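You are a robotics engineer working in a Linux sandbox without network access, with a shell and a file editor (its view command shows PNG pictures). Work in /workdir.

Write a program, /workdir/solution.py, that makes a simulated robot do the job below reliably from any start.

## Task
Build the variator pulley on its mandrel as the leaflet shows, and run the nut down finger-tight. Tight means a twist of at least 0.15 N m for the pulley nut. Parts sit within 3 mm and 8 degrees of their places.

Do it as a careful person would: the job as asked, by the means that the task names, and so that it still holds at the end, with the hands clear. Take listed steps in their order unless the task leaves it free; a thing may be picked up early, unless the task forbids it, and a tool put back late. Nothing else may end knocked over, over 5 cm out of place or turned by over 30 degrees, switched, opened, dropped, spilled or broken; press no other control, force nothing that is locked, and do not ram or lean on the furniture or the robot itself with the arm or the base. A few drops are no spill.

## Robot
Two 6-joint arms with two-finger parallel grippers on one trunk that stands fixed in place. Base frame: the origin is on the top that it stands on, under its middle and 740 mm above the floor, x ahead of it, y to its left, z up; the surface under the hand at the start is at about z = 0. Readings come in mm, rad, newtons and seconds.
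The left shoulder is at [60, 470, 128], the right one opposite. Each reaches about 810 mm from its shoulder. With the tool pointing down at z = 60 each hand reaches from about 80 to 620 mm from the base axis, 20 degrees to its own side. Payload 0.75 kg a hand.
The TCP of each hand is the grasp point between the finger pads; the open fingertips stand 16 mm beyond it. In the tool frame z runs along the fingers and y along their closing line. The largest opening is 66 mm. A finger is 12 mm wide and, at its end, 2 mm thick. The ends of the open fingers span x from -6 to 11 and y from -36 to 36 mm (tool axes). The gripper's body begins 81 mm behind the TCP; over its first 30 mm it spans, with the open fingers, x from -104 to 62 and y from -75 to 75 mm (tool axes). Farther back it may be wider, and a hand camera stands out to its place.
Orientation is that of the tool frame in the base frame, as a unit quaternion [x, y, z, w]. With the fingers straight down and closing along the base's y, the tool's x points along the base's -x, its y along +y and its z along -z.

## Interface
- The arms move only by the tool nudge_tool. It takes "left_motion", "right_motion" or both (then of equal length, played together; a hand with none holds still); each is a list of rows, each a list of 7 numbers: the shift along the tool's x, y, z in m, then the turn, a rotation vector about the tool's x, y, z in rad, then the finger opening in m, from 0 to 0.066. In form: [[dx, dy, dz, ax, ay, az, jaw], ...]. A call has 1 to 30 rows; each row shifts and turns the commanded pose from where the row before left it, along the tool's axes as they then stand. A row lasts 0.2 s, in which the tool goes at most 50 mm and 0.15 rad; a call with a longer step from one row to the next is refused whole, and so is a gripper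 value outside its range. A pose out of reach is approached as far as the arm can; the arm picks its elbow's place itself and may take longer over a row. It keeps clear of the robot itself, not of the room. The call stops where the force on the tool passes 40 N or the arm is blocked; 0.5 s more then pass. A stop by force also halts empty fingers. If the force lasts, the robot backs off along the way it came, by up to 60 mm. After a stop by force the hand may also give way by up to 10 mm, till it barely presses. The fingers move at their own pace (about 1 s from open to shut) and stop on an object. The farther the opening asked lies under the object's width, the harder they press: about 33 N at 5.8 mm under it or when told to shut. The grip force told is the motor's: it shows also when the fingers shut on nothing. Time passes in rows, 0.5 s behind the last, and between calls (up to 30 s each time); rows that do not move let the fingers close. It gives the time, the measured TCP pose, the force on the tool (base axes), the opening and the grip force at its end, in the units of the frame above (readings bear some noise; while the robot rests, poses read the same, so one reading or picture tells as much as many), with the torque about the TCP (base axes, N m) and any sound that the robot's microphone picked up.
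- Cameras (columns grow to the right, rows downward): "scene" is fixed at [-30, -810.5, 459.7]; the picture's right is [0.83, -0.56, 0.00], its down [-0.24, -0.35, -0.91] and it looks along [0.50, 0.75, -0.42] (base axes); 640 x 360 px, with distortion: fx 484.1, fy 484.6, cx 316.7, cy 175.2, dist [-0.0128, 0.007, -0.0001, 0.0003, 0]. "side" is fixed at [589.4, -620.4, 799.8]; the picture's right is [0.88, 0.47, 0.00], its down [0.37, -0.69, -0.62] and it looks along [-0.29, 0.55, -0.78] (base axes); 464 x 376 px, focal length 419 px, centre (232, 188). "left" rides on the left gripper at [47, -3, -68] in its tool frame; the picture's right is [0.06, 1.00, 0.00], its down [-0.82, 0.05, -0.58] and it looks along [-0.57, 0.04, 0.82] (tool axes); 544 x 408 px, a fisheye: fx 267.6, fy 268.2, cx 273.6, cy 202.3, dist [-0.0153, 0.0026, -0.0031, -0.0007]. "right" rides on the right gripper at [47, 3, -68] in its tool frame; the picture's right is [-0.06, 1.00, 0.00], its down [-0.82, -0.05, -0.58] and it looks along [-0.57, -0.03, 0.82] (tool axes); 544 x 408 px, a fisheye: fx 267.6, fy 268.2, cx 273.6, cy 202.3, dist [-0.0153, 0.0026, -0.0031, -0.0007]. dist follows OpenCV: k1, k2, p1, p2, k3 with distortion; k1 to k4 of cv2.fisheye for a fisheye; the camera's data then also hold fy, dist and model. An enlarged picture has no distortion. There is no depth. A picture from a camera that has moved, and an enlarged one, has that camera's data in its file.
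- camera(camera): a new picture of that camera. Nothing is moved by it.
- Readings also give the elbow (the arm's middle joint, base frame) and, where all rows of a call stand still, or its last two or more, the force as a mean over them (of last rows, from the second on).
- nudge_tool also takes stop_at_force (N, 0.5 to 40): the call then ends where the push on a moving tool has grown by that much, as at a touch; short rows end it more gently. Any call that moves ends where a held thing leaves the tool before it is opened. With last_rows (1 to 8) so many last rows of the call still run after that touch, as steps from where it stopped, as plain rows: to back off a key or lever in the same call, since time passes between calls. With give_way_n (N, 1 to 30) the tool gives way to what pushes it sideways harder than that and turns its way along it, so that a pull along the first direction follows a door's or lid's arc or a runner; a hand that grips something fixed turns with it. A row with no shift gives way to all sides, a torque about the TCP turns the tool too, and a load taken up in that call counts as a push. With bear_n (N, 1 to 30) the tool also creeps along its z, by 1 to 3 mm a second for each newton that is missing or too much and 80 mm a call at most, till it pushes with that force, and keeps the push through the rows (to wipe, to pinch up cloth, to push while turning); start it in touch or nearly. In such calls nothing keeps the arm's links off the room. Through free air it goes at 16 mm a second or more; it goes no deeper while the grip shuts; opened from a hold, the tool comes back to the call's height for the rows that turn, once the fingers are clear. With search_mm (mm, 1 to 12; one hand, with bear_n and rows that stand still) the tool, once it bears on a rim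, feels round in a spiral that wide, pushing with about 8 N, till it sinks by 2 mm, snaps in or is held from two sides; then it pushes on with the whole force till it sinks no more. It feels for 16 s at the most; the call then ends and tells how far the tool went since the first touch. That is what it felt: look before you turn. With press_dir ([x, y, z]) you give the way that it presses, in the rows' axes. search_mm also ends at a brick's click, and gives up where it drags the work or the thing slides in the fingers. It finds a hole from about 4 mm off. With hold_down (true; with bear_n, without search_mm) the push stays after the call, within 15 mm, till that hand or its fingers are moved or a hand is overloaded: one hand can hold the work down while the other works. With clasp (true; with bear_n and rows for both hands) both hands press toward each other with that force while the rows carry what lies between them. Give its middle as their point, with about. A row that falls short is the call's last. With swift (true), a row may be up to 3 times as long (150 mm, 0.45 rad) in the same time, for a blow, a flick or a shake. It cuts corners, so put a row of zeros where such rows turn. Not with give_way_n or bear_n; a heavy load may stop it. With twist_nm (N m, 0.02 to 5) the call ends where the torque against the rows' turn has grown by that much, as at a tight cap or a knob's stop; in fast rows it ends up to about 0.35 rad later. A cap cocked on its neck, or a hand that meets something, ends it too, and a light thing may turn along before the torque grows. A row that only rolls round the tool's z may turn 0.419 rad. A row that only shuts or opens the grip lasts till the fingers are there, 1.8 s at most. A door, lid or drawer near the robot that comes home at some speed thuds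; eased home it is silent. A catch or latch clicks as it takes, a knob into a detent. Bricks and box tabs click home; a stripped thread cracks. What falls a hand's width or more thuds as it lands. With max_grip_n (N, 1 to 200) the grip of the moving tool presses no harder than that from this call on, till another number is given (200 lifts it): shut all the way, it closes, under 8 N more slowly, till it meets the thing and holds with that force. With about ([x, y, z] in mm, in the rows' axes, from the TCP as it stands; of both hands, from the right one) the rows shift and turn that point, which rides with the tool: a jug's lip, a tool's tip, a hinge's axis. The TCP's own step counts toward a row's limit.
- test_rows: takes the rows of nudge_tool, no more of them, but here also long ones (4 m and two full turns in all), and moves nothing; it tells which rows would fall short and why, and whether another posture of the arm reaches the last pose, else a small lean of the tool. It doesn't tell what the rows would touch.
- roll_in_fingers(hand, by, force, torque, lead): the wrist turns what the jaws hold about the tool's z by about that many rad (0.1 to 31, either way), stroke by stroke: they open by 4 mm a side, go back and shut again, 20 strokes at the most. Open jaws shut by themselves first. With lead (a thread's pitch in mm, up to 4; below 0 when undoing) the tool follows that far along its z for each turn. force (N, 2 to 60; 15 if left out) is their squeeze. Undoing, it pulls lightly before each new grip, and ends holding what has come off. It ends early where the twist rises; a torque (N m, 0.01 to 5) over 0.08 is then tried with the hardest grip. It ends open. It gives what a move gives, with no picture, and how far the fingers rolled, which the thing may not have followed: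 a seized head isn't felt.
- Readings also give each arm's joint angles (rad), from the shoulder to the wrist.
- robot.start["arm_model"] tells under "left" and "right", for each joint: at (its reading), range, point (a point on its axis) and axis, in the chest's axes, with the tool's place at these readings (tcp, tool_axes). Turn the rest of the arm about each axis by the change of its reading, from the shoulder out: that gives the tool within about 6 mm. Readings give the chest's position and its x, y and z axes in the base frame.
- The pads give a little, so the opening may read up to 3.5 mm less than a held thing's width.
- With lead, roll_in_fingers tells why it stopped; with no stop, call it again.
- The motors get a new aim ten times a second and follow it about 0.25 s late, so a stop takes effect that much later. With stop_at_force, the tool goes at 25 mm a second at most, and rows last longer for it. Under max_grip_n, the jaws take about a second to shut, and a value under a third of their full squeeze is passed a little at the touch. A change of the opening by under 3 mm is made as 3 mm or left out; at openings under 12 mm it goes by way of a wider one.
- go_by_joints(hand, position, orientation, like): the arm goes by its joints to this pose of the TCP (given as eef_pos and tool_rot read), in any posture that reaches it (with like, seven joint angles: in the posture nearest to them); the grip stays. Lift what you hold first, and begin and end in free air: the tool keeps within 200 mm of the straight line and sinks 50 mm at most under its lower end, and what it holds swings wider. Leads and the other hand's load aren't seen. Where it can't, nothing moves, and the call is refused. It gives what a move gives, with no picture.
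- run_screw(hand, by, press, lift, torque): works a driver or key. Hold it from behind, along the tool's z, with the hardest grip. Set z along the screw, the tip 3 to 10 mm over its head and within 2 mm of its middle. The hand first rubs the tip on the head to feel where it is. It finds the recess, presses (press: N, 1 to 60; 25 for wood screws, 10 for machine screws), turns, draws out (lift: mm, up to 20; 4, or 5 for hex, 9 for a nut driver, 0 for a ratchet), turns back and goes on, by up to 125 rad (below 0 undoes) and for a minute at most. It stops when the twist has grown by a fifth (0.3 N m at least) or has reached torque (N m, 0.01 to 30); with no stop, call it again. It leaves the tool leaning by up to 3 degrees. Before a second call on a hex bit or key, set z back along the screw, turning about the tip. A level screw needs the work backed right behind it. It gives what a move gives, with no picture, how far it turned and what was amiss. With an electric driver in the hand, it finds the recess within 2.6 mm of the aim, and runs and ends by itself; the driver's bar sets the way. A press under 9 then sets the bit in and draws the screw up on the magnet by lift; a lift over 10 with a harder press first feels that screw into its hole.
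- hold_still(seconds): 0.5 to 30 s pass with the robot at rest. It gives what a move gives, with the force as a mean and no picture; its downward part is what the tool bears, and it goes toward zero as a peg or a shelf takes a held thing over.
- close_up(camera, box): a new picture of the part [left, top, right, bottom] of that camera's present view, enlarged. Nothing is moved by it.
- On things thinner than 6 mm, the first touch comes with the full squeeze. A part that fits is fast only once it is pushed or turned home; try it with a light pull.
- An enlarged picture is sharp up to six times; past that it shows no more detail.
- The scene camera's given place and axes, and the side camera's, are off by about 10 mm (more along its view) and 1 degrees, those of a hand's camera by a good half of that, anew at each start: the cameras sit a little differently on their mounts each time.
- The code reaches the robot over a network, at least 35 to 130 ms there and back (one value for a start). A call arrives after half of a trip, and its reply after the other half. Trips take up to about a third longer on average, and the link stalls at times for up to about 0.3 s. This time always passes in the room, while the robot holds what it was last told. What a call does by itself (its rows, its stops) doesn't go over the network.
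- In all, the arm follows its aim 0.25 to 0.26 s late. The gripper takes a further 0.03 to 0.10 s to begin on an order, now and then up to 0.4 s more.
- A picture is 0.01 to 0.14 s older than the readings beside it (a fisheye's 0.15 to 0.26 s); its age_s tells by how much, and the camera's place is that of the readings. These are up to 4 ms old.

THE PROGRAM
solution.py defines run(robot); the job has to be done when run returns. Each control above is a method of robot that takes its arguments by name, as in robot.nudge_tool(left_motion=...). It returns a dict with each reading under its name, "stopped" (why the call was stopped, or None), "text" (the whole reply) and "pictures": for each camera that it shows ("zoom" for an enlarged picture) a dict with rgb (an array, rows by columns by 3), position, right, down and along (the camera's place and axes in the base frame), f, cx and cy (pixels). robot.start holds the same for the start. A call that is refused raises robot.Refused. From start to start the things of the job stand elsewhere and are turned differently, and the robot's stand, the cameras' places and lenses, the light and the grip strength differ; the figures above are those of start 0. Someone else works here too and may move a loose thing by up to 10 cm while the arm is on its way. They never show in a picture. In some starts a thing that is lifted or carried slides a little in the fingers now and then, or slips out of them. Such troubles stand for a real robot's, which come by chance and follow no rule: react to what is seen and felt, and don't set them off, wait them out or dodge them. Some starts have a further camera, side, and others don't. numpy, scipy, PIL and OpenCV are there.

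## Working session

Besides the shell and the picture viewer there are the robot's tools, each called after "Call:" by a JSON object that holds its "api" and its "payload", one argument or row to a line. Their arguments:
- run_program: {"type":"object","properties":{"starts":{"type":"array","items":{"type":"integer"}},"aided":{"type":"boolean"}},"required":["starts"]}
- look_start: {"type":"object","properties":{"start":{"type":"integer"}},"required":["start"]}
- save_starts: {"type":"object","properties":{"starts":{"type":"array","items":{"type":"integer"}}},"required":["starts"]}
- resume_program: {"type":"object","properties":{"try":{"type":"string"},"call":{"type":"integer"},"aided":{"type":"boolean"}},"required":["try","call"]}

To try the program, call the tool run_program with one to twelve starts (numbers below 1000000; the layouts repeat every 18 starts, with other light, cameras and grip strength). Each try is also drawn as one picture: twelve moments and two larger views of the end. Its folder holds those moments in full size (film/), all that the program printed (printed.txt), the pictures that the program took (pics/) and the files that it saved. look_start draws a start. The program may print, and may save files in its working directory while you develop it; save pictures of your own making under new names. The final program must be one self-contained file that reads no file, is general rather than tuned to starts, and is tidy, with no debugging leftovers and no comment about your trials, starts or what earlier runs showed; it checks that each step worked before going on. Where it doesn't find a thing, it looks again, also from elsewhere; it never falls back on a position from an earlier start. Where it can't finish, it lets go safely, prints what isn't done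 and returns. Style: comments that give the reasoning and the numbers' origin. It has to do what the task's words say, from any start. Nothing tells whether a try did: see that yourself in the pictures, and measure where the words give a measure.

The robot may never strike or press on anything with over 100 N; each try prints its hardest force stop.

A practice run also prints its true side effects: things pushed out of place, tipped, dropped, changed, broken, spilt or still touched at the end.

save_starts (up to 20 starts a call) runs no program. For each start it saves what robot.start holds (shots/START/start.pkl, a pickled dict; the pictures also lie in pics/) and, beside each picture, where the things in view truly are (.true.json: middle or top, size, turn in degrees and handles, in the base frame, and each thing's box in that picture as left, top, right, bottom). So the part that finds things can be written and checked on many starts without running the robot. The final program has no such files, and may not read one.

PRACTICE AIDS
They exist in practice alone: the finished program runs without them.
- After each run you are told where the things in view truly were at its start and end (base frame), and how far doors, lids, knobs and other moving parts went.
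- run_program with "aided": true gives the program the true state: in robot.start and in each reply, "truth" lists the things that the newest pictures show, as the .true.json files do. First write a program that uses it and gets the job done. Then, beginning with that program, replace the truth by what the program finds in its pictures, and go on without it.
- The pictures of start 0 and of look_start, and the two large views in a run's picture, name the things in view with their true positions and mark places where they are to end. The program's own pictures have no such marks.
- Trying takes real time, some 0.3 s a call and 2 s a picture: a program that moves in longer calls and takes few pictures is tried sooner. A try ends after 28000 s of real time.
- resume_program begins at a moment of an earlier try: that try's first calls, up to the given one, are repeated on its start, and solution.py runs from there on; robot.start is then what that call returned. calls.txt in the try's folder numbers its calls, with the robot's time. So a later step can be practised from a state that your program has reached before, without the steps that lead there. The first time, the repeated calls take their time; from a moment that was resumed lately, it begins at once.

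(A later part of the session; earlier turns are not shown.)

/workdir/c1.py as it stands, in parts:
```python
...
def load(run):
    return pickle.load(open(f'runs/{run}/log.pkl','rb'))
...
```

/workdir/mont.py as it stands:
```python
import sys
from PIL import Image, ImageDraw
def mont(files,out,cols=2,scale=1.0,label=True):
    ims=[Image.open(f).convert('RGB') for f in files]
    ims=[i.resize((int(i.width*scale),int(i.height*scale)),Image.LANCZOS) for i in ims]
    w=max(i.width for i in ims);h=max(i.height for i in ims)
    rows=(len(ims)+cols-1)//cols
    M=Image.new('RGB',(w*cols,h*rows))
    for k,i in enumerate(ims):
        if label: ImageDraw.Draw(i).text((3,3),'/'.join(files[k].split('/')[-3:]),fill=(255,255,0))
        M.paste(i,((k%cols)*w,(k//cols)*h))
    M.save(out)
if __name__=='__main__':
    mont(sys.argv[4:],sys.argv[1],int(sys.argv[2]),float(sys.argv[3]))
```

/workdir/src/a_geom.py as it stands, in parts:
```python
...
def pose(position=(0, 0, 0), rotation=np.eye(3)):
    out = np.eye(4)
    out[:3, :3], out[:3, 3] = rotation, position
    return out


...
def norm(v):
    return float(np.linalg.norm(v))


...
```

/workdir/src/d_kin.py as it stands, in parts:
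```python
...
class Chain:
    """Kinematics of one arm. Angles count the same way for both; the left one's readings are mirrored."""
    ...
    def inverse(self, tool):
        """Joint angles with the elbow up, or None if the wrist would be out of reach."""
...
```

```bash
cd /workdir && cat dev.py x1.py mk.sh tr.py && cat e.py && cat m6.py c5.py
```

```text
import glob,json,pickle,os
for _f in sorted(glob.glob('/workdir/src/[a-y]_*.py')): exec(compile(open(_f).read(),_f,'exec'))
from PIL import Image
np.set_printoptions(precision=2,suppress=True,linewidth=200)
def pic(f):
    d=json.load(open(f[:-4]+'.json')); d['rgb']=np.array(Image.open(f).convert('RGB')); return d
def draw(view,items,scale=1,color=(0,255,255),im=None):
    if im is None: im=cv2.resize(view.rgb,None,fx=scale,fy=scale,interpolation=cv2.INTER_CUBIC)
    for shape,T in items:
        hid=np.concatenate([np.zeros((0,3,3))]+[apply(t,s.triangles) for s,t in items if s is not shape])
        p,t=view.edge_samples(shape,T,hid)
        for u in (view.pixels(p)+.5)*scale-.5:
            cv2.circle(im,(int(round(u[0])),int(round(u[1]))),0 if scale<2 else 1,color,-1)
    return im
def tile(ims,cols,out):
    h=max(i.shape[0] for i in ims);w=max(i.shape[1] for i in ims);rows=-(-len(ims)//cols)
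    M=np.zeros((rows*h,cols*w,3),np.uint8)
    for k,i in enumerate(ims): M[k//cols*h:k//cols*h+i.shape[0],k%cols*w:k%cols*w+i.shape[1]]=i
    Image.fromarray(M).save(out)
def shapefit(make,par,free,views,poses,reaches,group=None,verbose=True):
    """fit shape parameters + one object pose per group of views"""
    par=dict(par); poses=[p.copy() for p in poses]; group=group or list(range(len(views)))
    for reach in reaches:
        sh=make(**par); shs=[]
        for k in free:
            shs.append(make(**{**par,k:par[k]+1e-4}))
        n=len(free)+6*len(poses); H=np.eye(n)*1e-3; g=np.zeros(n); rows=[]
        for v,gi in zip(views,group):
            T=poses[gi]; eye=apply(inv(T),v.eye)
            P,Tn=sh.samples(eye); seen=v.sees(apply(T,P),apply(T,sh.triangles))
            P,Tn=P[seen],Tn[seen]; W=apply(T,P)
            px,nr=v.edge_normals(W,Tn@T[:3,:3].T)
            off,st=v.find_edges(px,nr,reach)
            J=np.zeros((len(P),n))
            for j,s2 in enumerate(shs):
                P2=s2.samples(eye)[0]
                if len(P2)!=len(seen): P2=2*sh.samples(eye)[0]-make(**{**par,free[j]:par[free[j]]-1e-4}).samples(eye)[0]
                J[:,j]=np.sum((v.pixels(apply(T,P2[seen]))-px)*nr,1)/1e-4
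            for j in range(6):
                d=np.zeros(6);d[j]=1e-4
                J[:,len(free)+6*gi+j]=np.sum((v.pixels(apply(displaced(T,d),P))-px)*nr,1)/1e-4
            rows.append((J,off,st))
        J,off,st=[np.vstack(a) for a in zip(*rows)]
        x=np.zeros(n); damp=np.r_[np.full(len(free),.05),np.tile([.01,.01,.01,100,100,100],len(poses))]
        for sp in [reach/2,reach/2,reach/3,reach/3,reach/4,reach/4]:
            sp=max(sp,.7)
            w=edge_weights(off-(J@x)[:,None],st,sp); ws=w.sum(1)
            x=np.linalg.solve(J.T@(J*ws[:,None])/sp**2+np.diag(damp),J.T@(w*off).sum(1)/sp**2)
        for j,k in enumerate(free): par[k]+=x[j]
        poses=[displaced(T,x[len(free)+6*i:][:6]) for i,T in enumerate(poses)]
    C=np.linalg.inv(J.T@(J*ws[:,None])/sp**2+np.diag(damp))
    if verbose: print('match',ws.mean().round(2),'rms',np.sqrt((w*(off-(J@x)[:,None])**2).sum()/w.sum()).round(2),{k:(round(float(par[k]),2),round(float(C[j,j]**.5),2)) for j,k in enumerate(free)})
    return par,poses
def pnp(view,pts,px,T):
    from scipy.optimize import least_squares
    r=least_squares(lambda x:np.r_[(view.pixels(apply(displaced(T,x),pts))-px).ravel(),x[3:]*10],np.zeros(6)); return displaced(T,r.x)
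COL=[(220,0,0),(0,140,0),(0,0,230),(200,140,0),(160,0,160),(0,160,160),(0,0,0)]
def plot(series,title='',size=(400,300),lines=False,xl=None,yl=None):
    W,H=size; im=np.full((H,W,3),255,np.uint8); A=np.vstack([np.c_[x,y] for x,y in series])
    lo,hi=A.min(0),A.max(0)
    if xl: lo[0],hi[0]=xl
    if yl: lo[1],hi[1]=yl
    sp=np.maximum(hi-lo,1e-9); lo=lo-.05*sp; sp=sp*1.1
    f=lambda x,y:(int((x-lo[0])/sp[0]*W),int(H-(y-lo[1])/sp[1]*H))
    for k in (0,1):
        st=10**np.floor(np.log10(sp[k]/4)); st*= 1 if sp[k]/st<12 else 2 if sp[k]/st<24 else 5
        for v in np.arange(np.ceil(lo[k]/st),(lo[k]+sp[k])/st)*st:
            c=(150,)*3 if abs(v)<1e-9 else (225,)*3
            if k==0: u=f(v,0)[0]; cv2.line(im,(u,0),(u,H),c); cv2.putText(im,'%g'%v,(u+2,H-3),0,.35,(0,0,0))
            else: u=f(0,v)[1]; cv2.line(im,(0,u),(W,u),c); cv2.putText(im,'%g'%v,(2,u-2),0,.35,(0,0,0))
    for i,(x,y) in enumerate(series):
        P=[f(a,b) for a,b in zip(x,y)]
        for p in P: cv2.circle(im,p,2,COL[i%7],-1)
        if lines: cv2.polylines(im,[np.int32(P)],False,COL[i%7])
    cv2.putText(im,title,(40,14),0,.5,(0,0,0)); return im
import pickle,time,sys
np.set_printoptions(precision=2,suppress=True,linewidth=200)
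OUT=open('out.txt','w')
def say(*a): print(*a,file=OUT,flush=True)
DOWN=np.diag([-1.,1,-1])
def jline(a,q,**k):
    n=max(1,math.ceil(norm(a.chain.forward(q)[:3,3]-a.tool[:3,3])/30),math.ceil(np.abs(q-a.q).max()/.12))
    return a.follow(np.linspace(a.q,q,n+1)[1:],**k)
#!/bin/bash
cd /workdir; cat src/[a-y]_*.py "$@" > solution.py
import json,glob,pickle
def truth(s):
    T={}
    for f in glob.glob(f'shots/{s}/pics/*.true.json'):
        for t in json.load(open(f))['things']:
            T[(t['name'],tuple(t['centre']))]=t
    return list(T.values())
if __name__=='__main__':
  for s in range(18):
    T=truth(s); st=pickle.load(open(f'shots/{s}/start.pkl','rb'))
    print(s,'L',st['left_eef_pos'],'R',st['right_eef_pos'],list(st['pictures']),'sh',st['arm_model']['left']['point'][1],st['arm_model']['right']['point'][1],st['chest position'])
    o=''
    for n in ['steel bush','sliding pulley face','ramp plate','slide guide','thick washer','pulley nut','leaflet']:
        o+=' | '+n.split()[-1]+' '+' '.join(f"{[int(x) for x in t['centre']]}@{t['yaw']:.0f}"+(f"T{t['tilt']}" if t['tilt'] else '') for t in T if t['name']==n)
    print('   ',o)
    r=[t for t in T if t['name']=='roller weight']; print('     rollers',len(r),[int(sum(t['centre'][i] for t in r)/len(r)) for i in range(3)],r[0]['yaw'], set(t['name'] for t in T)-{'steel bush','sliding pulley face','ramp plate','slide guide','thick washer','pulley nut','leaflet','roller weight'})
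def run(robot):
    global LEARN
    rs=np.random.RandomState(0); res=[]; t0=time.time()
    L=Arm(robot,'left');R=Arm(robot,'right')
    for a,sg in((R,-1),(L,1)):
        jline(a,a.chain.inverse(pose((300,sg*430,280),DOWN)))
    for a,sg in((R,-1),(L,1)):
      for trial in range(3):
        dist=[450,565,510][trial]; az=-sg*rs.uniform(.9,1.1); G=pose(a.chain.shoulder*[1,1,0]+polar(dist,az,122),rot(Z*(az+rs.uniform(-1.5,1.5)))@DOWN)
        qg=a.chain.inverse(G); S=np.eye(6)[1]/dist
        for name,LEARN,gain,still,dz in [('A',.6,1,0,3),('B',.3,1,0,3),('C',.6,.7,0,2),('D',.5,.8,1,2)]:
            jline(a,qg-S*70+rs.randn(6)*[.03,0,.05,.05,.05,.3]+[0,-.03,.1,0,0,0])
            a.follow([(a.q+qg-S*45)/2,qg-S*45,qg-S*35,qg-S*25],rest=1); E=[np.r_[difference(a.tool,a.chain.forward(qg-S*25))]]
            for k in range(8):
                q=a.q; T,J=a.chain.jacobian(q)
                land=q+S*(T[2,3]-G[2,3]); Tl,Jl=a.chain.jacobian(land); e=difference(G,Tl)
                if k==0: qn=land+(qg-land)*[1,1,1,1,1,1]
                else:
                    js=[0,1,4,5]; qn=land.copy(); qn[js]+=gain*np.linalg.solve(Jl[[0,1,2,5]][:,js],e[[0,1,2,5]])
                h=T[2,3]-G[2,3]-dz
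                a.follow([qn-S*h],rest=still)
                hh=a.tool[2,3]-G[2,3]; e=difference(a.chain.forward(a.q+S*hh),G); e[2]=hh-h
                E.append(e)
            res.append((a.side,dist,name,az,np.array(E))); say(a.side,dist,name,a.trim*1000,a.read('contact_force'),a.reply['stopped'])
      jline(a,a.chain.inverse(pose((300,sg*430,280),DOWN)))
    say(time.time()-t0,a.reply['t'])
    pickle.dump(res,open('res.pkl','wb'))
from m5 import *
import time
par.update(x0=-5.5,x1=5.5,t=1.6,si=.1,so=.44,sa=.27,sb=.27)
V=[];jaws=[];poses=[];group=[];noms=[];keys=[]
for run in ['006_start0','006_start5','006_start10']:
    st,log=pickle.load(open(f'runs/{run}/log.pkl','rb'))
    for h in('left','right'):
        R=[r for n,k,r in log if n=='close_up' and k['box']==[160,90,384,300] and k['camera']==h]
        mount=inv(pose(st[h+'_eef_pos'],Rotation.from_quat(st[h+'_tool_rot']).as_matrix()))@stated_pose(st['pictures'][h]); mount[:3,3]=(47,2.8 if h=='right' else -2.8,-68)
        vs=[View(r['pictures']['zoom'],mount) for r in R]; js=[r[h+'_grip_width'] for r in R]
        t=time.time(); ax=unit(np.array([0,0,16])-mount[:3,3])
        c=sorted([vs[1].slide(finger(js[1],**par),pose(ax*d),14) for d in range(-12,13,2)],key=lambda x:-x[0])
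        f=max([fit_edges([(v,finger(j,**par),NOTHING) for v,j in zip(vs,js)],T,[8,8,8,1,1,1],expected=np.eye(4),reaches=(12,8,5,3,2)) for s,T in c[:3]],key=lambda f:f.match)
        print(run,h,np.array([x[0] for x in c[:4]]),round(f.match,2),f.pose[:3,3],rotvec(f.pose)/DEG,round(time.time()-t,1))
        V+=vs;jaws+=js;group+=[len(poses)]*3;poses.append(f.pose);noms.append(mount);keys.append((run,h))
par,poses=sfit(finger,par,['x1','t','si','so','sa','sb','g','wz','wa','wx'],V,jaws,poses,group,[8,6,4,3,3,2,2])
for T in poses: print(T[:3,3],rotvec(T)/DEG)
pickle.dump((par,{k:inv(T)@m for k,T,m in zip(keys,poses,noms)}),open('old/fingers.pkl','wb'))
tile([draw(V[i],[(finger(jaws[i],**par),poses[group[i]])],1,im=(255*(V[i].rgb/255.)**.5).astype(np.uint8))[130:] for i in(1,2,5,7,11,16)],3,'v/a.png')
from dev import *
from scipy.optimize import least_squares
par,FM=pickle.load(open('old/fingers.pkl','rb'))
for run in ['006_start0','006_start5','006_start10']:
    st,out=pickle.load(open(f'old/cal_{run}.pkl','rb')); H=['left','right']; K={h:Chain(st,h) for h in H}
    D=[(o[0],np.array(o[1][o[0]+'_joint angles'])[MOVING]*K[o[0]].signs,inv(o[2])@o[3]) for o in out if o[4]>.72]
    nom={}
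    for h in H:
        m=inv(pose(st[h+'_eef_pos'],Rotation.from_quat(st[h+'_tool_rot']).as_matrix()))@stated_pose(st['pictures'][h]); m[:3,3]=(47,2.8 if h=='right' else -2.8,-68); nom[h]=m
    M0=[o[3] for o in out if o[4]>.72][0]
    def un(x): return {h:(x[12*i:12*i+6],displaced(nom[h],x[12*i+6:12*i+12])) for i,h in enumerate(H)},upright((x[24],x[25],0),x[26])
    def res(x):
        A,M=un(x); r=[difference(K[h].forward(q+A[h][0])@A[h][1]@S@pose(Z*45),M@pose(Z*45))/[.6,.6,.6,.0035,.0035,.0035] for h,q,S in D]
        return np.r_[np.concatenate(r),x[:24]/np.tile([.01,.01,.01,.04,.04,.04,5,5,5,.01,.01,.01],2)]
    s=least_squares(res,np.r_[np.zeros(24),M0[:2,3],0],loss='soft_l1',x_scale='jac'); A,M=un(s.x)
    print(run,len(D),s.fun[:-24].reshape(-1,6).std(0)*[.6,.6,.6,.2,.2,.2],s.x[24:26],s.x[26]/DEG)
    for h in H:
        F=A[h][1]@inv(FM[run,h]); print('  ',h,'off',A[h][0]/DEG,'mount',difference(A[h][1],nom[h])/[1,1,1,DEG,DEG,DEG],'tip',apply(F,(-.45,0,16)),rotvec(F)/DEG)
```

View /workdir/start0/pics/000_scene.png

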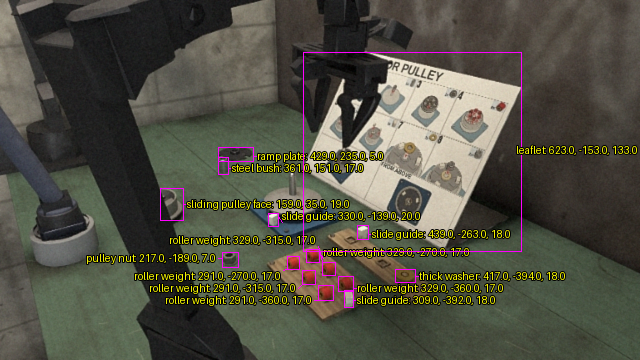

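View /workdir/start0/pics/000_right.png

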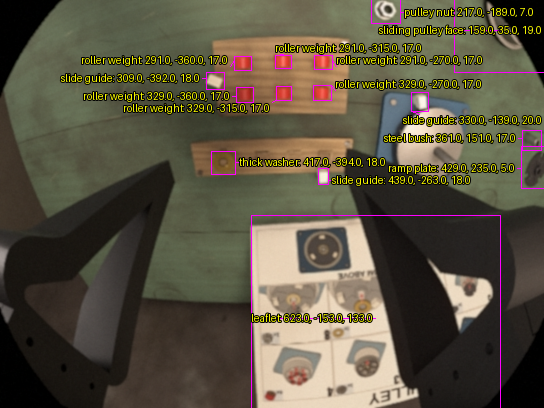

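```bash
cd /workdir && python3 tr.py | cut -c1-330 && ls runs runs/005_start0/pics | head -150 | tr '\n' ' '
```

```text
0 L [396.0, 470.7, 252.9] R [317.5, -336.5, 257.3] ['scene', 'right', 'left', 'side'] sh [60.0, 470.0, 0.0] [60.0, -470.0, 0.0] [0.1, -0.0, 128.1]
     | bush [361, 151, 17]@87 | face [159, 35, 19]@27 | plate [429, 235, 5]@24 | guide [330, -139, 20]@106 [439, -263, 18]@93 [309, -392, 18]@153 | washer [417, -394, 18]@-90 | nut [217, -189, 7]@-30 | leaflet [623, -153, 133]@-88
     rollers 6 [310, -315, 17] -90.0 set()
1 L [286.5, 33.4, 254.1] R [346.9, -231.4, 255.8] ['scene', 'right', 'left', 'side'] sh [60.0, 470.0, 0.0] [60.0, -470.0, 0.0] [0.1, 0.1, 127.8]
     | bush [213, 307, 17]@-43 | face [213, -48, 19]@168 | plate [255, 119, 5]@-107 | guide [348, 52, 10]@-111T180 [283, -411, 10]@108 [131, -215, 10]@73 | washer [417, -344, 18]@-90 | nut [504, 149, 7]@31 | leaflet [576, -120, 133]@-94
     rollers 6 [310, -265, 17] -90.0 set()
2 L [342.2, 85.9, 254.5] R [296.7, -191.0, 256.3] ['scene', 'right', 'left', 'side'] sh [60.0, 470.0, 0.0] [60.0, -470.0, 0.0] [0.0, -0.2, 127.9]
     | bush [361, 169, 17]@111 | face [195, 172, 19]@-125 | plate [367, 467, 5]@-171 | guide [473, -39, 10]@177 [209, -155, 10]@-106 [282, 52, 10]@-154 | washer [417, -244, 18]@-90 | nut [243, 360, 7]@-114 | leaflet [608, 72, 133]@-89
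     rollers 6 [310, -165, 17] -90.0 set()
3 L [287.4, 25.6, 254.5] R [293.0, -198.0, 313.7] ['scene', 'right', 'left', 'side'] sh [60.0, 470.0, 0.0] [60.0, -470.0, 0.0] [-0.0, -0.0, 128.0]
     | bush [248, 340, 17]@-147 | face [212, 101, 19]@6 | plate [496, 344, 5]@-135 | guide [122, -200, 10]@-93 [494, -238, 10]@-108 [469, -87, 10]@171 | washer [417, -294, 18]@-90 | nut [460, 120, 7]@-140 | leaflet [601, 6, 133]@-92
     rollers 6 [310, -215, 17] -90.0 set()
4 L [300.7, 470.6, 324.7] R [311.3, -336.2, 338.4] ['scene', 'right', 'left', 'side'] sh [60.0, 470.0, 0.0] [60.0, -470.0, 0.0] [0.1, -0.1, 127.8]
     | bush [341, -57, 17]@-154 | face [226, 158, 19]@113 | plate [248, 351, 5]@-109 | guide [333, -330, 10]@138 [144, -128, 10]@-39 [321, -257, 10]@113 | washer [267, -344, 18]@-90 | nut [344, -107, 7]@-93 | leaflet [489, -97, 133]@-90
     rollers 6 [160, -265, 17] -90.0 set()
5 L [344.0, 78.7, 254.9] R [335.4, -248.7, 256.6] ['scene', 'right', 'left', 'side'] sh [60.0, 470.0, 0.0] [60.0, -470.0, 0.0] [-0.0, -0.2, 128.1]
     | bush [164, -11, 17]@-43 | face [201, 183, 19]@79 | plate [435, 355, 5]@119 | guide [406, 205, 10]@-109 [513, -269, 10]@111 [367, 178, 10]@55 | washer [367, -244, 18]@-90 | nut [201, 45, 7]@65 | leaflet [584, 40, 133]@-90
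     rollers 6 [260, -165, 17] -90.0 set()
6 L [311.1, 166.4, 256.0] R [337.1, -103.0, 254.9] ['scene', 'right', 'left', 'side'] sh [60.0, 470.0, 0.0] [60.0, -470.0, 0.0] [0.1, 0.0, 128.2]
     | bush [325, 234, 17]@113 | face [149, 139, 19]@-169 | plate [399, 389, 5]@-94 | guide [323, 155, 20]@-120 [500, -202, 10]@-117 [225, -195, 18]@-88 | washer [317, -194, 18]@-90 | nut [144, 44, 7]@72 | leaflet [508, 91, 133]@-96
     rollers 6 [210, -115, 17] -90.0 set()
7 L [323.5, 140.2, 255.3] R [275.6, -85.3, 277.5] ['scene', 'right', 'left', 'side'] sh [60.0, 470.0, 0.0] [60.0, -470.0, 0.0] [0.0, -0.0, 127.9]
     | bush [332, 207, 17]@-57 | face [208, 309, 19]@175 | plate [377, 472, 5]@92 | guide [106, 79, 10]@28 [346, -212, 10]@96 [-45, -60, 10]@108 | washer [267, -194, 18]@-90 | nut [327, -40, 7]@-60 | leaflet [471, 30, 133]@-89
     rollers 6 [160, -115, 17] -90.0 set()
8 L [396.3, 469.5, 251.5] R [351.8, -459.0, 256.9] ['scene', 'right', 'left', 'side'] sh [60.0, 470.0, 0.0] [60.0, -470.0, 0.0] [-0.1, -0.2, 128.0]
     | bush [179, 185, 17]@17 | face [231, 80, 19]@115 | plate [386, 239, 5]@-132 | guide [356, 63, 10]@114 [206, -35, 10]@-58 [296, -199, 10]@-26 | washer [317, -394, 18]@-90 | nut [174, -99, 7]@-86 | leaflet [493, -75, 133]@-89
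     rollers 6 [210, -315, 17] -90.0 set()
9 L [325.5, 134.8, 255.6] R [306.6, -175.3, 299.2] ['scene', 'right', 'left', 'side'] sh [60.0, 470.0, 0.0] [60.0, -470.0, 0.0] [-0.1, -0.1, 127.9]
     | bush [291, 364, 17]@-120 | face [253, 140, 19]@79 | plate [432, 345, 5]@18 | guide [466, -152, 10]@33 [421, 139, 6]@83T90 [283, 51, 10]@-62 | washer [410, -186, 13]@-89T13 | nut [481, -59, 7]@53 | leaflet [627, 2, 133]@-91
     rollers 6 [311, -165, 17] -90.0 set()
10 L [396.3, 469.3, 251.2] R [329.2, -256.7, 256.5] ['scene', 'right', 'left', 'side'] sh [60.0, 470.0, 0.0] [60.0, -470.0, 0.0] [0.0, -0.1, 128.0]
     | bush [141, 44, 17]@-116 | face [211, 287, 19]@23 | plate [224, 496, 5]@143 | guide [295, -290, 10]@61 [109, 5, 10]@-174 [336, 130, 10]@162 | washer [271, -171, 10]@-97 | nut [330, -36, 7]@128 | leaflet [484, 90, 133]@-90
     rollers 6 [160, -115, 17] -89.0 set()
11 L [347.3, 61.1, 254.1] R [307.6, -283.8, 257.2] ['scene', 'right', 'left', 'side'] sh [60.0, 470.0, 0.0] [60.0, -470.0, 0.0] [-0.1, 0.0, 128.0]
     | bush [215, 68, 17]@-33 | face [146, 242, 19]@131 | plate [437, 218, 5]@-114 | guide [367, 78, 10]@-138 [294, 109, 10]@-81 [272, -55, 10]@42 | washer [420, -279, 12]@-102T11 | nut [442, 54, 7]@70 | leaflet [636, -101, 133]@-91
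     rollers 6 [308, -265, 17] -90.0 set()
12 L [325.5, 136.5, 255.3] R [315.9, -158.1, 255.8] ['scene', 'right', 'left', 'side'] sh [60.0, 470.0, 0.0] [60.0, -470.0, 0.0] [0.1, -0.1, 128.1]
     | bush [45, 324, 17]@5 | face [169, 254, 19]@74 | plate [344, 382, 5]@153 | guide [130, 70, 10]@46 [367, 57, 6]@118T90 [378, -58, 10]@-128 | washer [316, -244, 18]@-89 | nut [310, 228, 7]@124 | leaflet [504, -53, 133]@-90
     rollers 6 [210, -165, 17] -90.0 set()
13 L [395.9, 470.2, 252.0] R [313.9, -276.0, 257.0] ['scene', 'right', 'left', 'side'] sh [60.0, 470.0, 0.0] [60.0, -470.0, 0.0] [-0.1, 0.0, 127.8]
     | bush [223, 274, 17]@21 | face [124, 134, 19]@93 | plate [322, 274, 5]@-42 | guide [383, -166, 10]@-148 [372, -239, 10]@110 [492, -277, 10]@58 | washer [311, -277, 12]@-101T10 | nut [80, -41, 7]@164 | leaflet [527, -19, 133]@-86
     rollers 6 [210, -265, 17] -90.0 set()
14 L [300.6, 470.0, 324.6] R [306.1, -284.0, 331.9] ['scene', 'right', 'left', 'side'] sh [60.0, 470.0, 0.0] [60.0, -470.0, 0.0] [-0.0, -0.0, 128.0]
     | bush [294, 68, 17]@-57 | face [174, 168, 19]@-14 | plate [350, 216, 5]@-153 | guide [313, -139, 6]@-11T90 [311, -398, 10]@39 [348, 40, 10]@-169 | washer [411, -324, 10]@-95 | nut [275, -143, 7]@155 | leaflet [578, -73, 133]@-89
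     rollers 6 [306, -265, 17] -90.0 set()
15 L [299.9, 186.1, 256.0] R [339.2, -98.2, 254.7] ['scene', 'right', 'left', 'side'] sh [60.0, 470.0, 0.0] [60.0, -470.0, 0.0] [-0.1, 0.2, 127.9]
     | bush [126, 262, 17]@112 | face [325, 406, 19]@169 | plate [474, 370, 5]@91 | guide [180, 151, 10]@161 [476, -158, 10]@-14 [396, -288, 10]@-9 | washer [364, -143, 14]@-95 | nut [194, 59, 7]@-111 | leaflet [567, 92, 133]@-90
     rollers 6 [258, -115, 17] -90.0 set()
16 L [324.1, 140.1, 255.6] R [328.3, -130.1, 255.9] ['scene', 'right', 'left', 'side'] sh [60.0, 470.0, 0.0] [60.0, -470.0, 0.0] [0.0, -0.0, 128.0]
     | bush [402, 442, 17]@90 | face [187, 54, 19]@175 | plate [262, 322, 5]@-168 | guide [482, -145, 10]@16 [446, -258, 10]@6 [78, -144, 10]@-76 | washer [367, -244, 18]@-90 | nut [398, 208, 7]@101 | leaflet [564, 115, 133]@-94
     rollers 6 [260, -165, 17] -89.0 set()
17 L [396.8, 469.6, 281.4] R [389.7, -445.2, 287.1] ['scene', 'right', 'left', 'side'] sh [60.0, 470.0, 0.0] [60.0, -470.0, 0.0] [0.1, -0.1, 127.9]
     | bush [186, -75, 17]@88 | face [341, 120, 19]@-106 | plate [141, 213, 5]@-66 | guide [137, -65, 10]@-20 [39, -115, 10]@-6 [373, -357, 10]@138 | washer [321, -296, 14]@-107 | nut [303, 240, 7]@33 | leaflet [532, -84, 133]@-90
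     rollers 6 [210, -265, 17] -90.0 set()
runs: 002_start0 003_start0 004_start0 005_start0 006_start0 006_start10 006_start5 007_start4 008_start21 008_start3 009_start3 010_start22 010_start4 011_start22 011_start4 011_start40 012_start22 012_start4 012_start40  runs/005_start0/pics: 000_left.json 000_left.png 000_right.json 000_right.png 000_scene.json 000_scene.png 000_side.json 000_side.png 002_zoom.json 002_zoom.png 003_zoom.json 003_zoom.png 005_zoom.json 005_zoom.png 006_zoom.json 006_zoom.png 009_zoom.json 009_zoom.png 010_zoom.json 010_zoom.png 012_zoom.json 012_zoom.png 013_zoom.json 013_zoom.png 015_zoom.json 015_zoom.png 018_zoom.json 018_zoom.png 020_zoom.json 020_zoom.png 022_zoom.json 022_zoom.png 025_zoom.json 025_zoom.png 027_zoom.json 027_zoom.png 030_zoom.json 030_zoom.png 032_zoom.json 032_zoom.png 035_zoom.json 035_zoom.png 037_zoom.json 037_zoom.png 039_zoom.json 039_zoom.png 042_zoom.json 042_zoom.png 044_zoom.json 044_zoom.png 047_zoom.json 047_zoom.png 049_zoom.json 049_zoom.png 052_zoom.json 052_zoom.png 054_zoom.json 054_zoom.png 059_zoom.json 059_zoom.png 062_zoom.json 062_zoom.png 064_zoom.json 064_zoom.png 066_zoom.json 066_zoom.png 069_zoom.json 069_zoom.png 070_zoom.json 070_zoom.png 072_zoom.json 072_zoom.png 073_zoom.json 073_zoom.png 075_zoom.json 075_zoom.png 076_zoom.json 076_zoom.png 079_zoom.json 079_zoom.png 080_zoom.json 080_zoom.png 081_zoom.json 081_zoom.png 082_zoom.json 082_zoom.png 083_zoom.json 083_zoom.png 084_zoom.json 084_zoom.png 085_zoom.json 085_zoom.png 086_zoom.json 086_zoom.png 087_zoom.json 087_zoom.png 088_zoom.json 088_zoom.png 089_zoom.json 089_zoom.png 090_zoom.json 090_zoom.png 
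```

```bash
cd /workdir && python3 mont.py v/a.png 3 1 shots/{1,3,7,9,12,13,14,16,17}/pics/*_scene.png; ls shots/1/pics; cat shots/9/pics/*scene.true.json | head -c 2500
```

```text
000_left.json
000_left.png
000_left.true.json
000_right.json
000_right.png
000_right.true.json
000_scene.json
000_scene.png
000_scene.true.json
000_side.json
000_side.png
000_side.true.json
{"time_s": 0.0, "things": [{"name": "steel bush", "centre": [291.0, 364.0, 17.0], "size": [20.0, 20.0, 33.0], "yaw": -120.0, "tilt": 0, "foot_top_z": [0.0, 33.0], "box": [360, 129, 368, 142]}, {"name": "sliding pulley face", "centre": [253.0, 140.0, 19.0], "size": [108.0, 108.0, 38.0], "yaw": 79.0, "tilt": 0, "foot_top_z": [0.0, 38.0], "box": [296, 161, 338, 198]}, {"name": "ramp plate", "centre": [432.0, 345.0, 5.0], "size": [87.0, 87.0, 10.0], "yaw": 18.0, "tilt": 0, "foot_top_z": [0.0, 11.0], "box": [392, 148, 423, 170]}, {"name": "roller weight", "centre": [291.0, -120.0, 17.0], "size": [18.0, 18.0, 14.0], "yaw": -90.0, "tilt": 90, "foot_top_z": [8.0, 26.0], "box": [272, 257, 282, 267]}, {"name": "roller weight", "centre": [296.0, -165.0, 17.0], "size": [18.0, 18.0, 14.0], "yaw": -89.0, "tilt": 90, "foot_top_z": [7.0, 27.0], "box": [262, 274, 272, 285]}, {"name": "roller weight", "centre": [295.0, -210.0, 17.0], "size": [18.0, 18.0, 14.0], "yaw": -90.0, "tilt": 90, "foot_top_z": [7.0, 27.0], "box": [249, 292, 259, 304]}, {"name": "roller weight", "centre": [329.0, -120.0, 17.0], "size": [18.0, 18.0, 14.0], "yaw": -90.0, "tilt": 90, "foot_top_z": [8.0, 26.0], "box": [287, 264, 297, 274]}, {"name": "roller weight", "centre": [329.0, -165.0, 17.0], "size": [18.0, 18.0, 14.0], "yaw": -90.0, "tilt": 90, "foot_top_z": [8.0, 26.0], "box": [276, 281, 286, 292]}, {"name": "roller weight", "centre": [329.0, -210.0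, 17.0], "size": [18.0, 18.0, 14.0], "yaw": -90.0, "tilt": 90, "foot_top_z": [8.0, 26.0], "box": [263, 299, 274, 311]}, {"name": "slide guide", "centre": [466.0, -152.0, 10.0], "size": [11.0, 16.0, 20.0], "yaw": 33.0, "tilt": 0, "foot_top_z": [0.0, 20.0], "box": [341, 307, 348, 318]}, {"name": "slide guide", "centre": [421.0, 139.0, 6.0], "size": [11.0, 16.0, 20.0], "yaw": 83.0, "tilt": 90, "foot_top_z": [0.0, 11.0], "box": [373, 201, 382, 210]}, {"name": "slide guide", "centre": [283.0, 51.0, 10.0], "size": [11.0, 16.0, 20.0], "yaw": -62.0, "tilt": 0, "foot_top_z": [0.0, 20.0], "box": [308, 204, 314, 213]}, {"name": "thick washer", "centre": [410.0, -186.0, 13.0], "size": [30.0, 29.0, 3.0], "yaw": -89.0, "tilt": 13, "foot_top_z": [7.0, 19.0], "box": [303, 308, 318, 322]}, {"name": "pulley nut", "centre": [481.0, -59.0, 7.0], "size": [25.0, 24.0, 14.0], "yaw": 53.0, "tilt": 0, "foot_top_z": [0.0, 14.0], "box": [363, 273, 375, 286]}, {"name": "leaflet", "centre": [627.0, 2.0, 133.0], "size": [420.0, 193.0, 265.0], "yaw": -91.0, "tilt": 0, "foot_top_z": [
```

View /workdir/v/a.png

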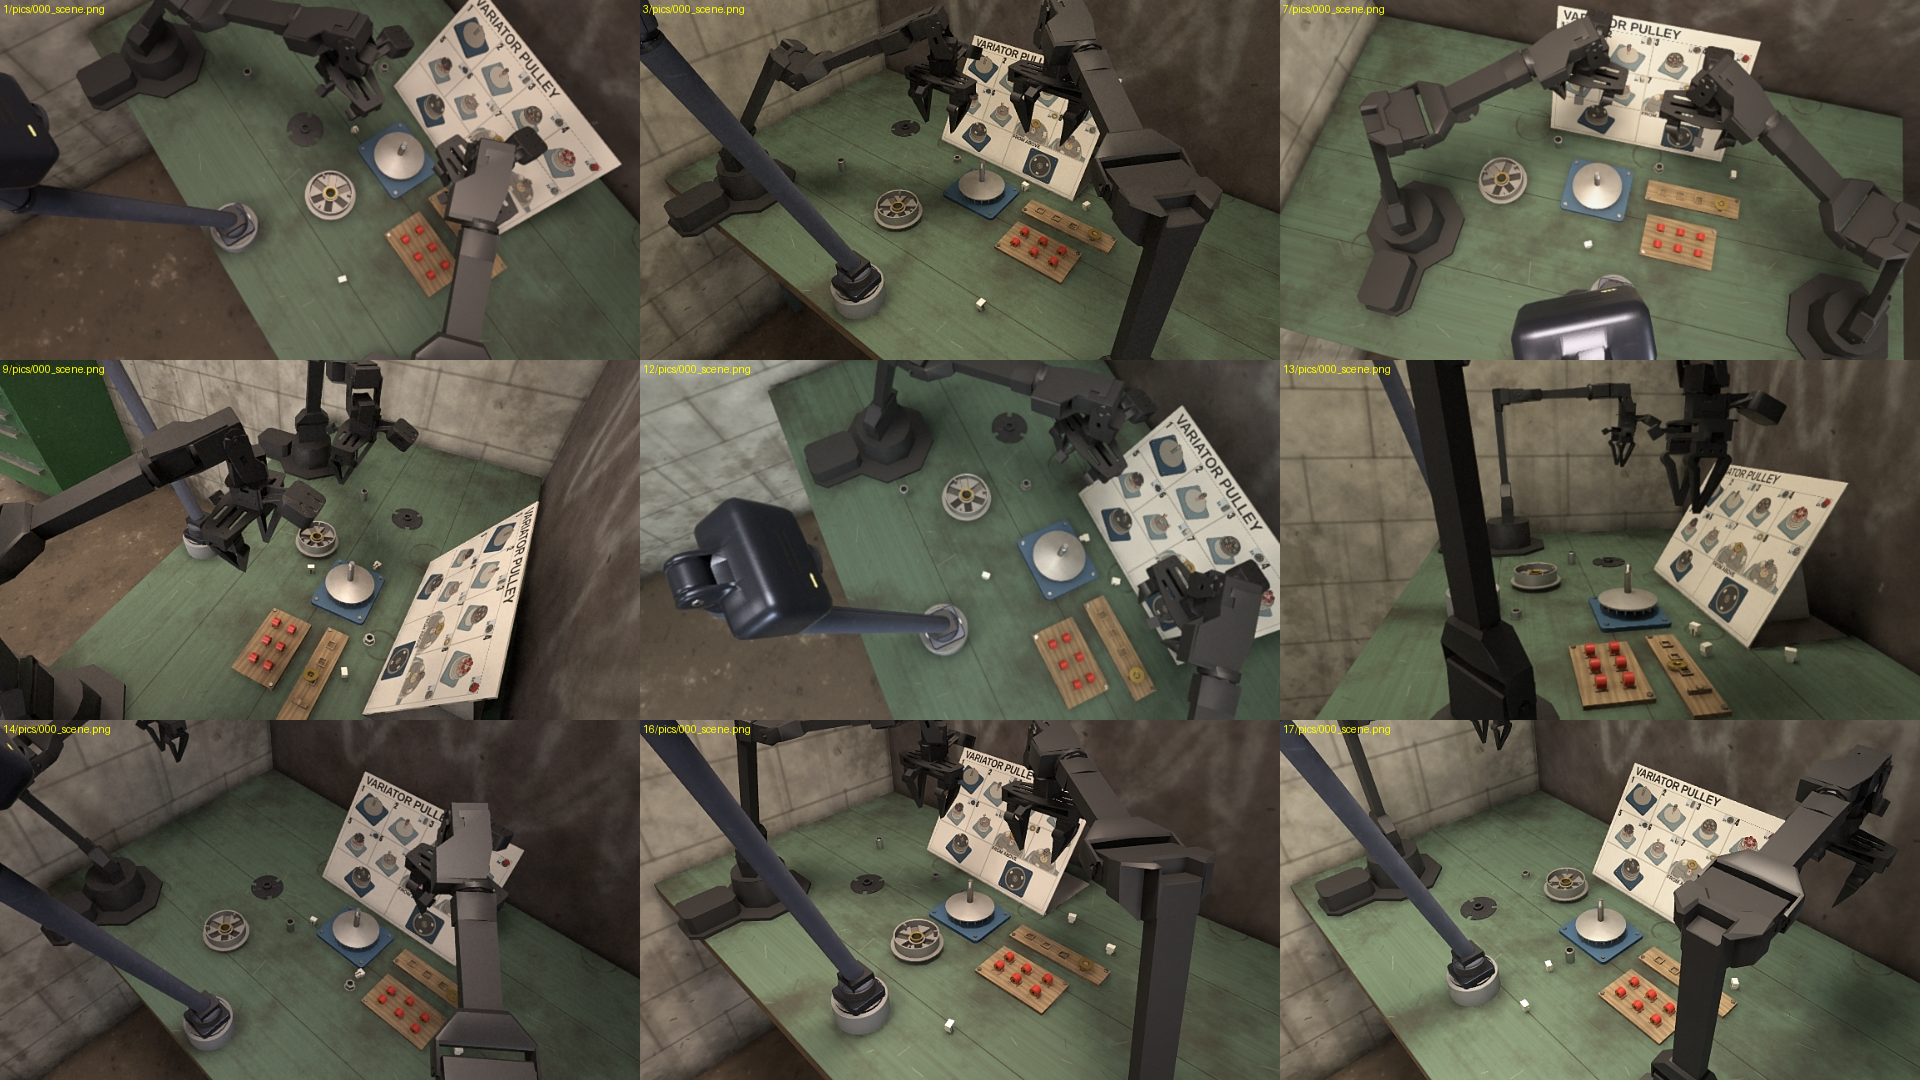

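```bash
cd /workdir && python3 mont.py v/b.png 6 0.4 $(ls runs/005_start0/pics/*zoom.png | head -36); python3 -c "
import json
d=json.load(open('runs/005_start0/pics/002_zoom.json'));print(d)
d=json.load(open('runs/005_start0/pics/000_right.json'));print(d)"; cat runs/005_start0/calls.txt | head -20 | cut -c1-200
```

```text
{'position': [298.6, -94.7, 260.5], 'right': [0.0597, 0.9982, -0.0075], 'down': [0.816, -0.0444, 0.5763], 'along': [0.575, -0.0405, -0.8172], 'f': 549.3, 'cx': 266.2, 'cy': 430.4, 'age_s': 0.202}
{'position': [271.4, -332.0, 325.7], 'right': [0.0566, 0.9983, -0.0079], 'down': [0.8224, -0.0421, 0.5673], 'along': [0.5661, -0.0386, -0.8235], 'f': 267.6, 'cx': 273.6, 'cy': 202.3, 'fy': 268.2, 'dist': [-0.0153, 0.0026, -0.0031, -0.0007], 'model': 'fisheye', 'age_s': 0.194}
1 2.8 s nudge_tool
2 3.0 s close_up
3 3.1 s close_up
4 4.7 s nudge_tool
5 4.8 s close_up
6 4.9 s close_up
7 7.4 s nudge_tool
8 7.5 s close_up
9 7.6 s close_up
10 9.8 s nudge_tool
11 9.9 s close_up
12 10.0 s close_up
13 11.9 s nudge_tool
14 12.0 s close_up
15 15.0 s nudge_tool
16 15.1 s close_up
17 16.7 s nudge_tool
18 16.8 s close_up
19 19.8 s nudge_tool
20 19.9 s close_up
```

View /workdir/v/b.png

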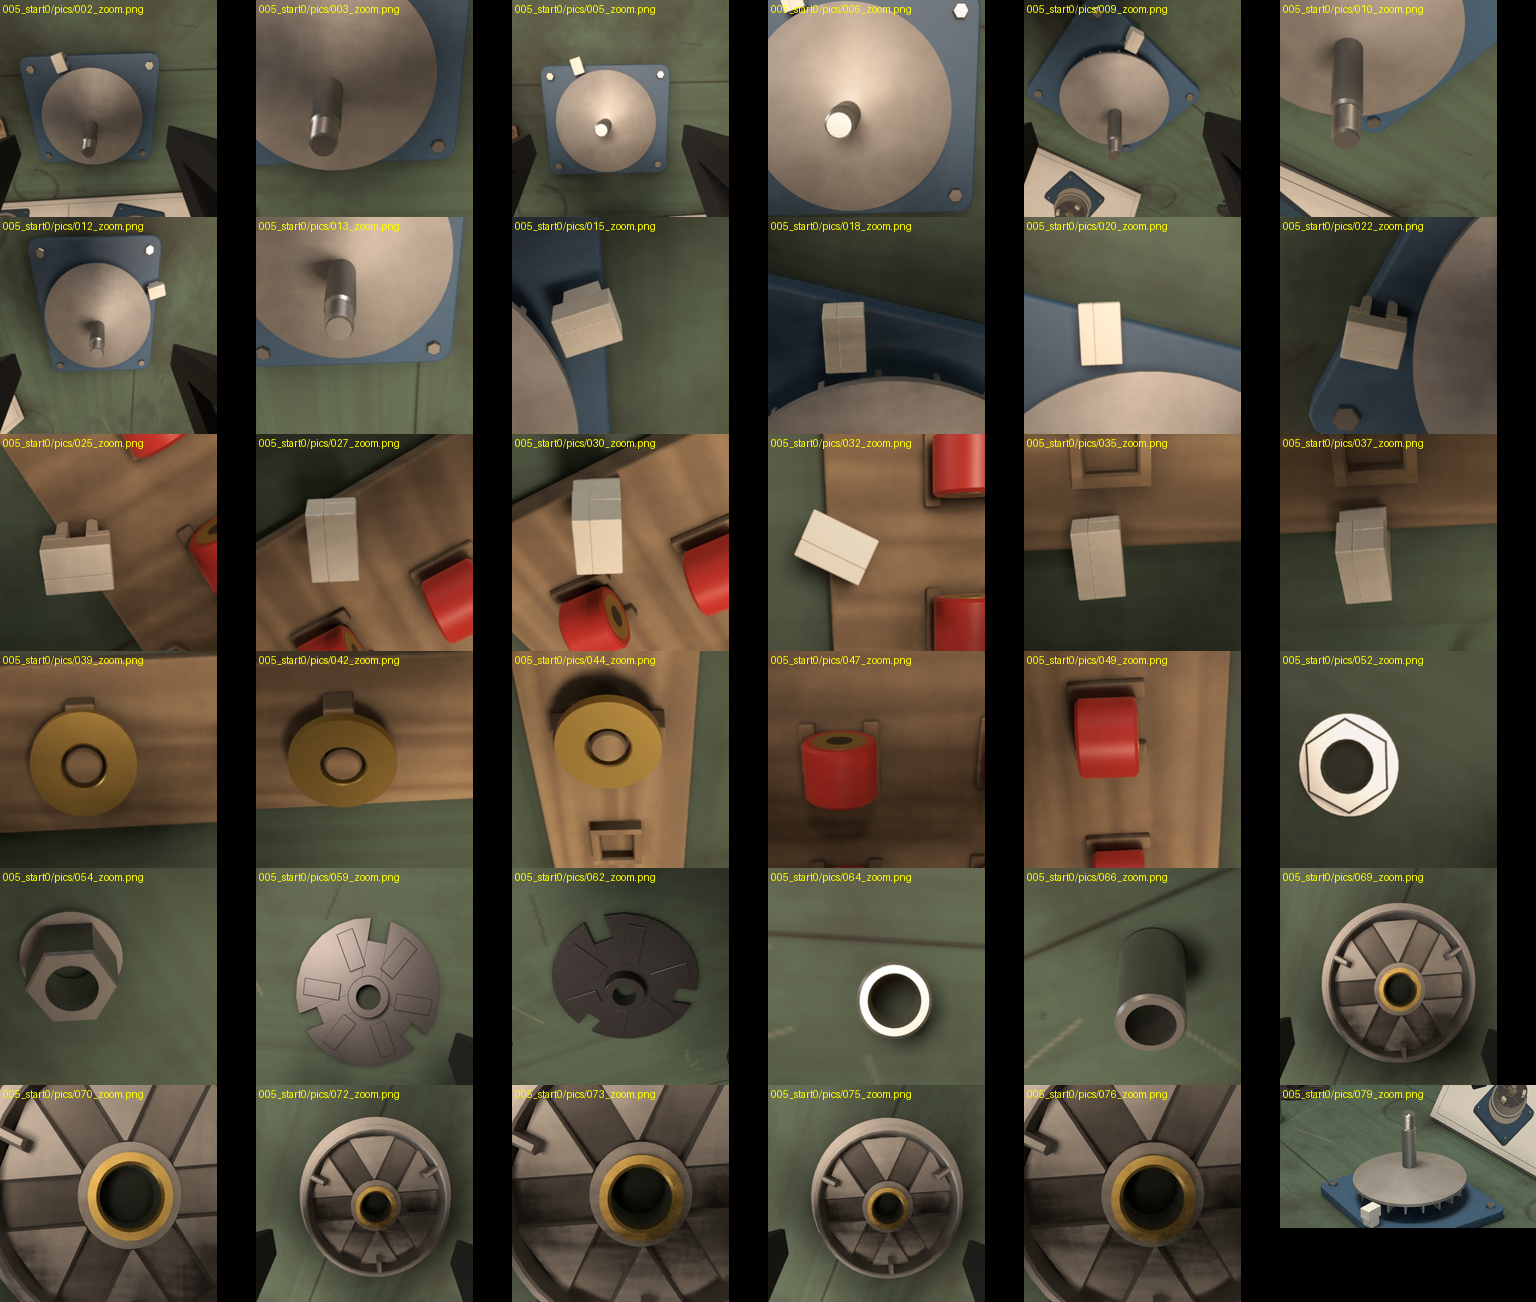

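```bash
cd /workdir && cat > /tmp/a.py <<'E'
from dev import *
st=pickle.load(open('shots/0/start.pkl','rb'))
c=Chain(st,'right'); print(c.upper,norm(c.upper),c.lower,c.hand,c.shoulder,c.limits)
print([k for k in st])
for z in (20,70,100,130,170):
    o=[]
    for d in range(480,660,20):
        q=c.inverse(pose(c.shoulder*[1,1,0]+(d,0,z),np.diag([-1.,1,-1]))); o.append(np.nan if q is None else q[2]-math.atan2(c.upper[0],c.upper[2]))
    print(z,np.array(o))
for d in range(80,260,30): print(d,c.inverse(pose(c.shoulder*[1,1,0]+(d,0,35),np.diag([-1.,1,-1]))))
E
cp /tmp/a.py t.py; OMP_NUM_THREADS=1 python3 t.py; cat c1.py | head -40
```

```text
[ 59.61   0.   300.  ] 305.86501904062726 299.9361598740639 199.71492182608688 [  60.1 -470.   128.1] [[-3.05  3.05]
 [-1.82  1.22]
 [ 0.03  3.11]
 [-3.05  3.05]
 [-1.83  2.2 ]
 [-3.05  3.05]]
['stopped', 'text', 't', 'left_eef_pos', 'left_tool_rot', 'left_contact_force', 'left_wrist_torque', 'left_grip_width', 'left_finger_force', 'left_joint angles', 'left_elbow', 'right_eef_pos', 'right_tool_rot', 'right_contact_force', 'right_wrist_torque', 'right_grip_width', 'right_finger_force', 'right_joint angles', 'right_elbow', 'chest position', 'chest axes', 'pictures', 'arm_model']
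20 [1.26 1.15 1.02 0.88 0.72 0.5   nan  nan  nan]
70 [1.2  1.08 0.95 0.8  0.61 0.34  nan  nan  nan]
100 [1.14 1.02 0.88 0.72 0.52 0.11  nan  nan  nan]
130 [1.07 0.95 0.8  0.63 0.37  nan  nan  nan  nan]
170 [0.96 0.82 0.66 0.43  nan  nan  nan  nan  nan]
80 [ 0.   -0.86  2.89  0.    1.11  0.  ]
110 [ 0.   -0.67  2.83  0.    0.99  0.  ]
140 [ 0.   -0.52  2.75  0.    0.91  0.  ]
170 [ 0.   -0.39  2.66  0.    0.87  0.  ]
200 [ 0.   -0.28  2.57  0.    0.85  0.  ]
230 [ 0.   -0.18  2.47  0.    0.84  0.  ]
from dev import *
import sys
def load(run):
    return pickle.load(open(f'runs/{run}/log.pkl','rb'))
def fit6(v,sh,T,reaches):
    for reach in reaches:
        P,Tn=v.edge_samples(sh,T)
        px,nr=v.edge_normals(apply(T,P),Tn@T[:3,:3].T); off,st=v.find_edges(px,nr,reach)
        J=np.column_stack([np.sum((v.pixels(apply(displaced(T,d*1e-4),P))-px)*nr,1)/1e-4 for d in np.eye(6)]); x=np.zeros(6)
        for sp in [reach/2,reach/2,reach/3,reach/3,reach/4,reach/4]:
            sp=max(sp,.7); w=edge_weights(off-(J@x)[:,None],st,sp); ws=w.sum(1)
            x=np.linalg.solve(J.T@(J*ws[:,None])/sp**2+np.diag([.01,.01,.1,3000,3000,3000]),J.T@(w*off).sum(1)/sp**2)
        T=displaced(T,x)
    return T,ws.mean(),np.linalg.inv(J.T@(J*ws[:,None]))
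if __name__=='__main__':
  sh=mandrel_base()
  for run in ['006_start0','006_start5','006_start10']:
    st,log=load(run); out=[]
    T=[t for t in st['truth'] if t['name']=='roller weight']; c=np.mean([t['centre'] for t in T],0); M=np.array([c[0]+88,c[1]+200,0])
    for i,(n,k,r) in enumerate(log):
        if n=='close_up' and k['box']!=[160,90,384,300]:
            p=r['pictures']['zoom']; v=View(p,stated_pose(p))
            best=None
            for dx,dy in [(0,0),(10,0),(-10,0),(0,10),(0,-10),(12,12),(-12,12),(12,-12),(-12,-12)]:
                try: b=fit6(v,sh,upright(M+[dx,dy,3]),[30,20,12,8,4,3,2,2])
                except Exception as e: continue
                if best is None or b[1]>best[1]: best=b
                if best[1]>.72: break
            if best is None: continue
            out.append((k['camera'],r,v.camera,*best))
            if run=='006_start0' and i<60: print(k['camera'],round(best[1],2),best[0][:3,3],rotvec(best[0])/DEG,np.array(r[k['camera']+'_joint angles']))
    pickle.dump((st,[(h,{a:b for a,b in r.items() if a!='pictures'},C,T,m,cov) for h,r,C,T,m,cov in out]),open(f'cal_{run}.pkl','wb')); print(run,len(out),sum(o[4]>.65 for o in out))
```

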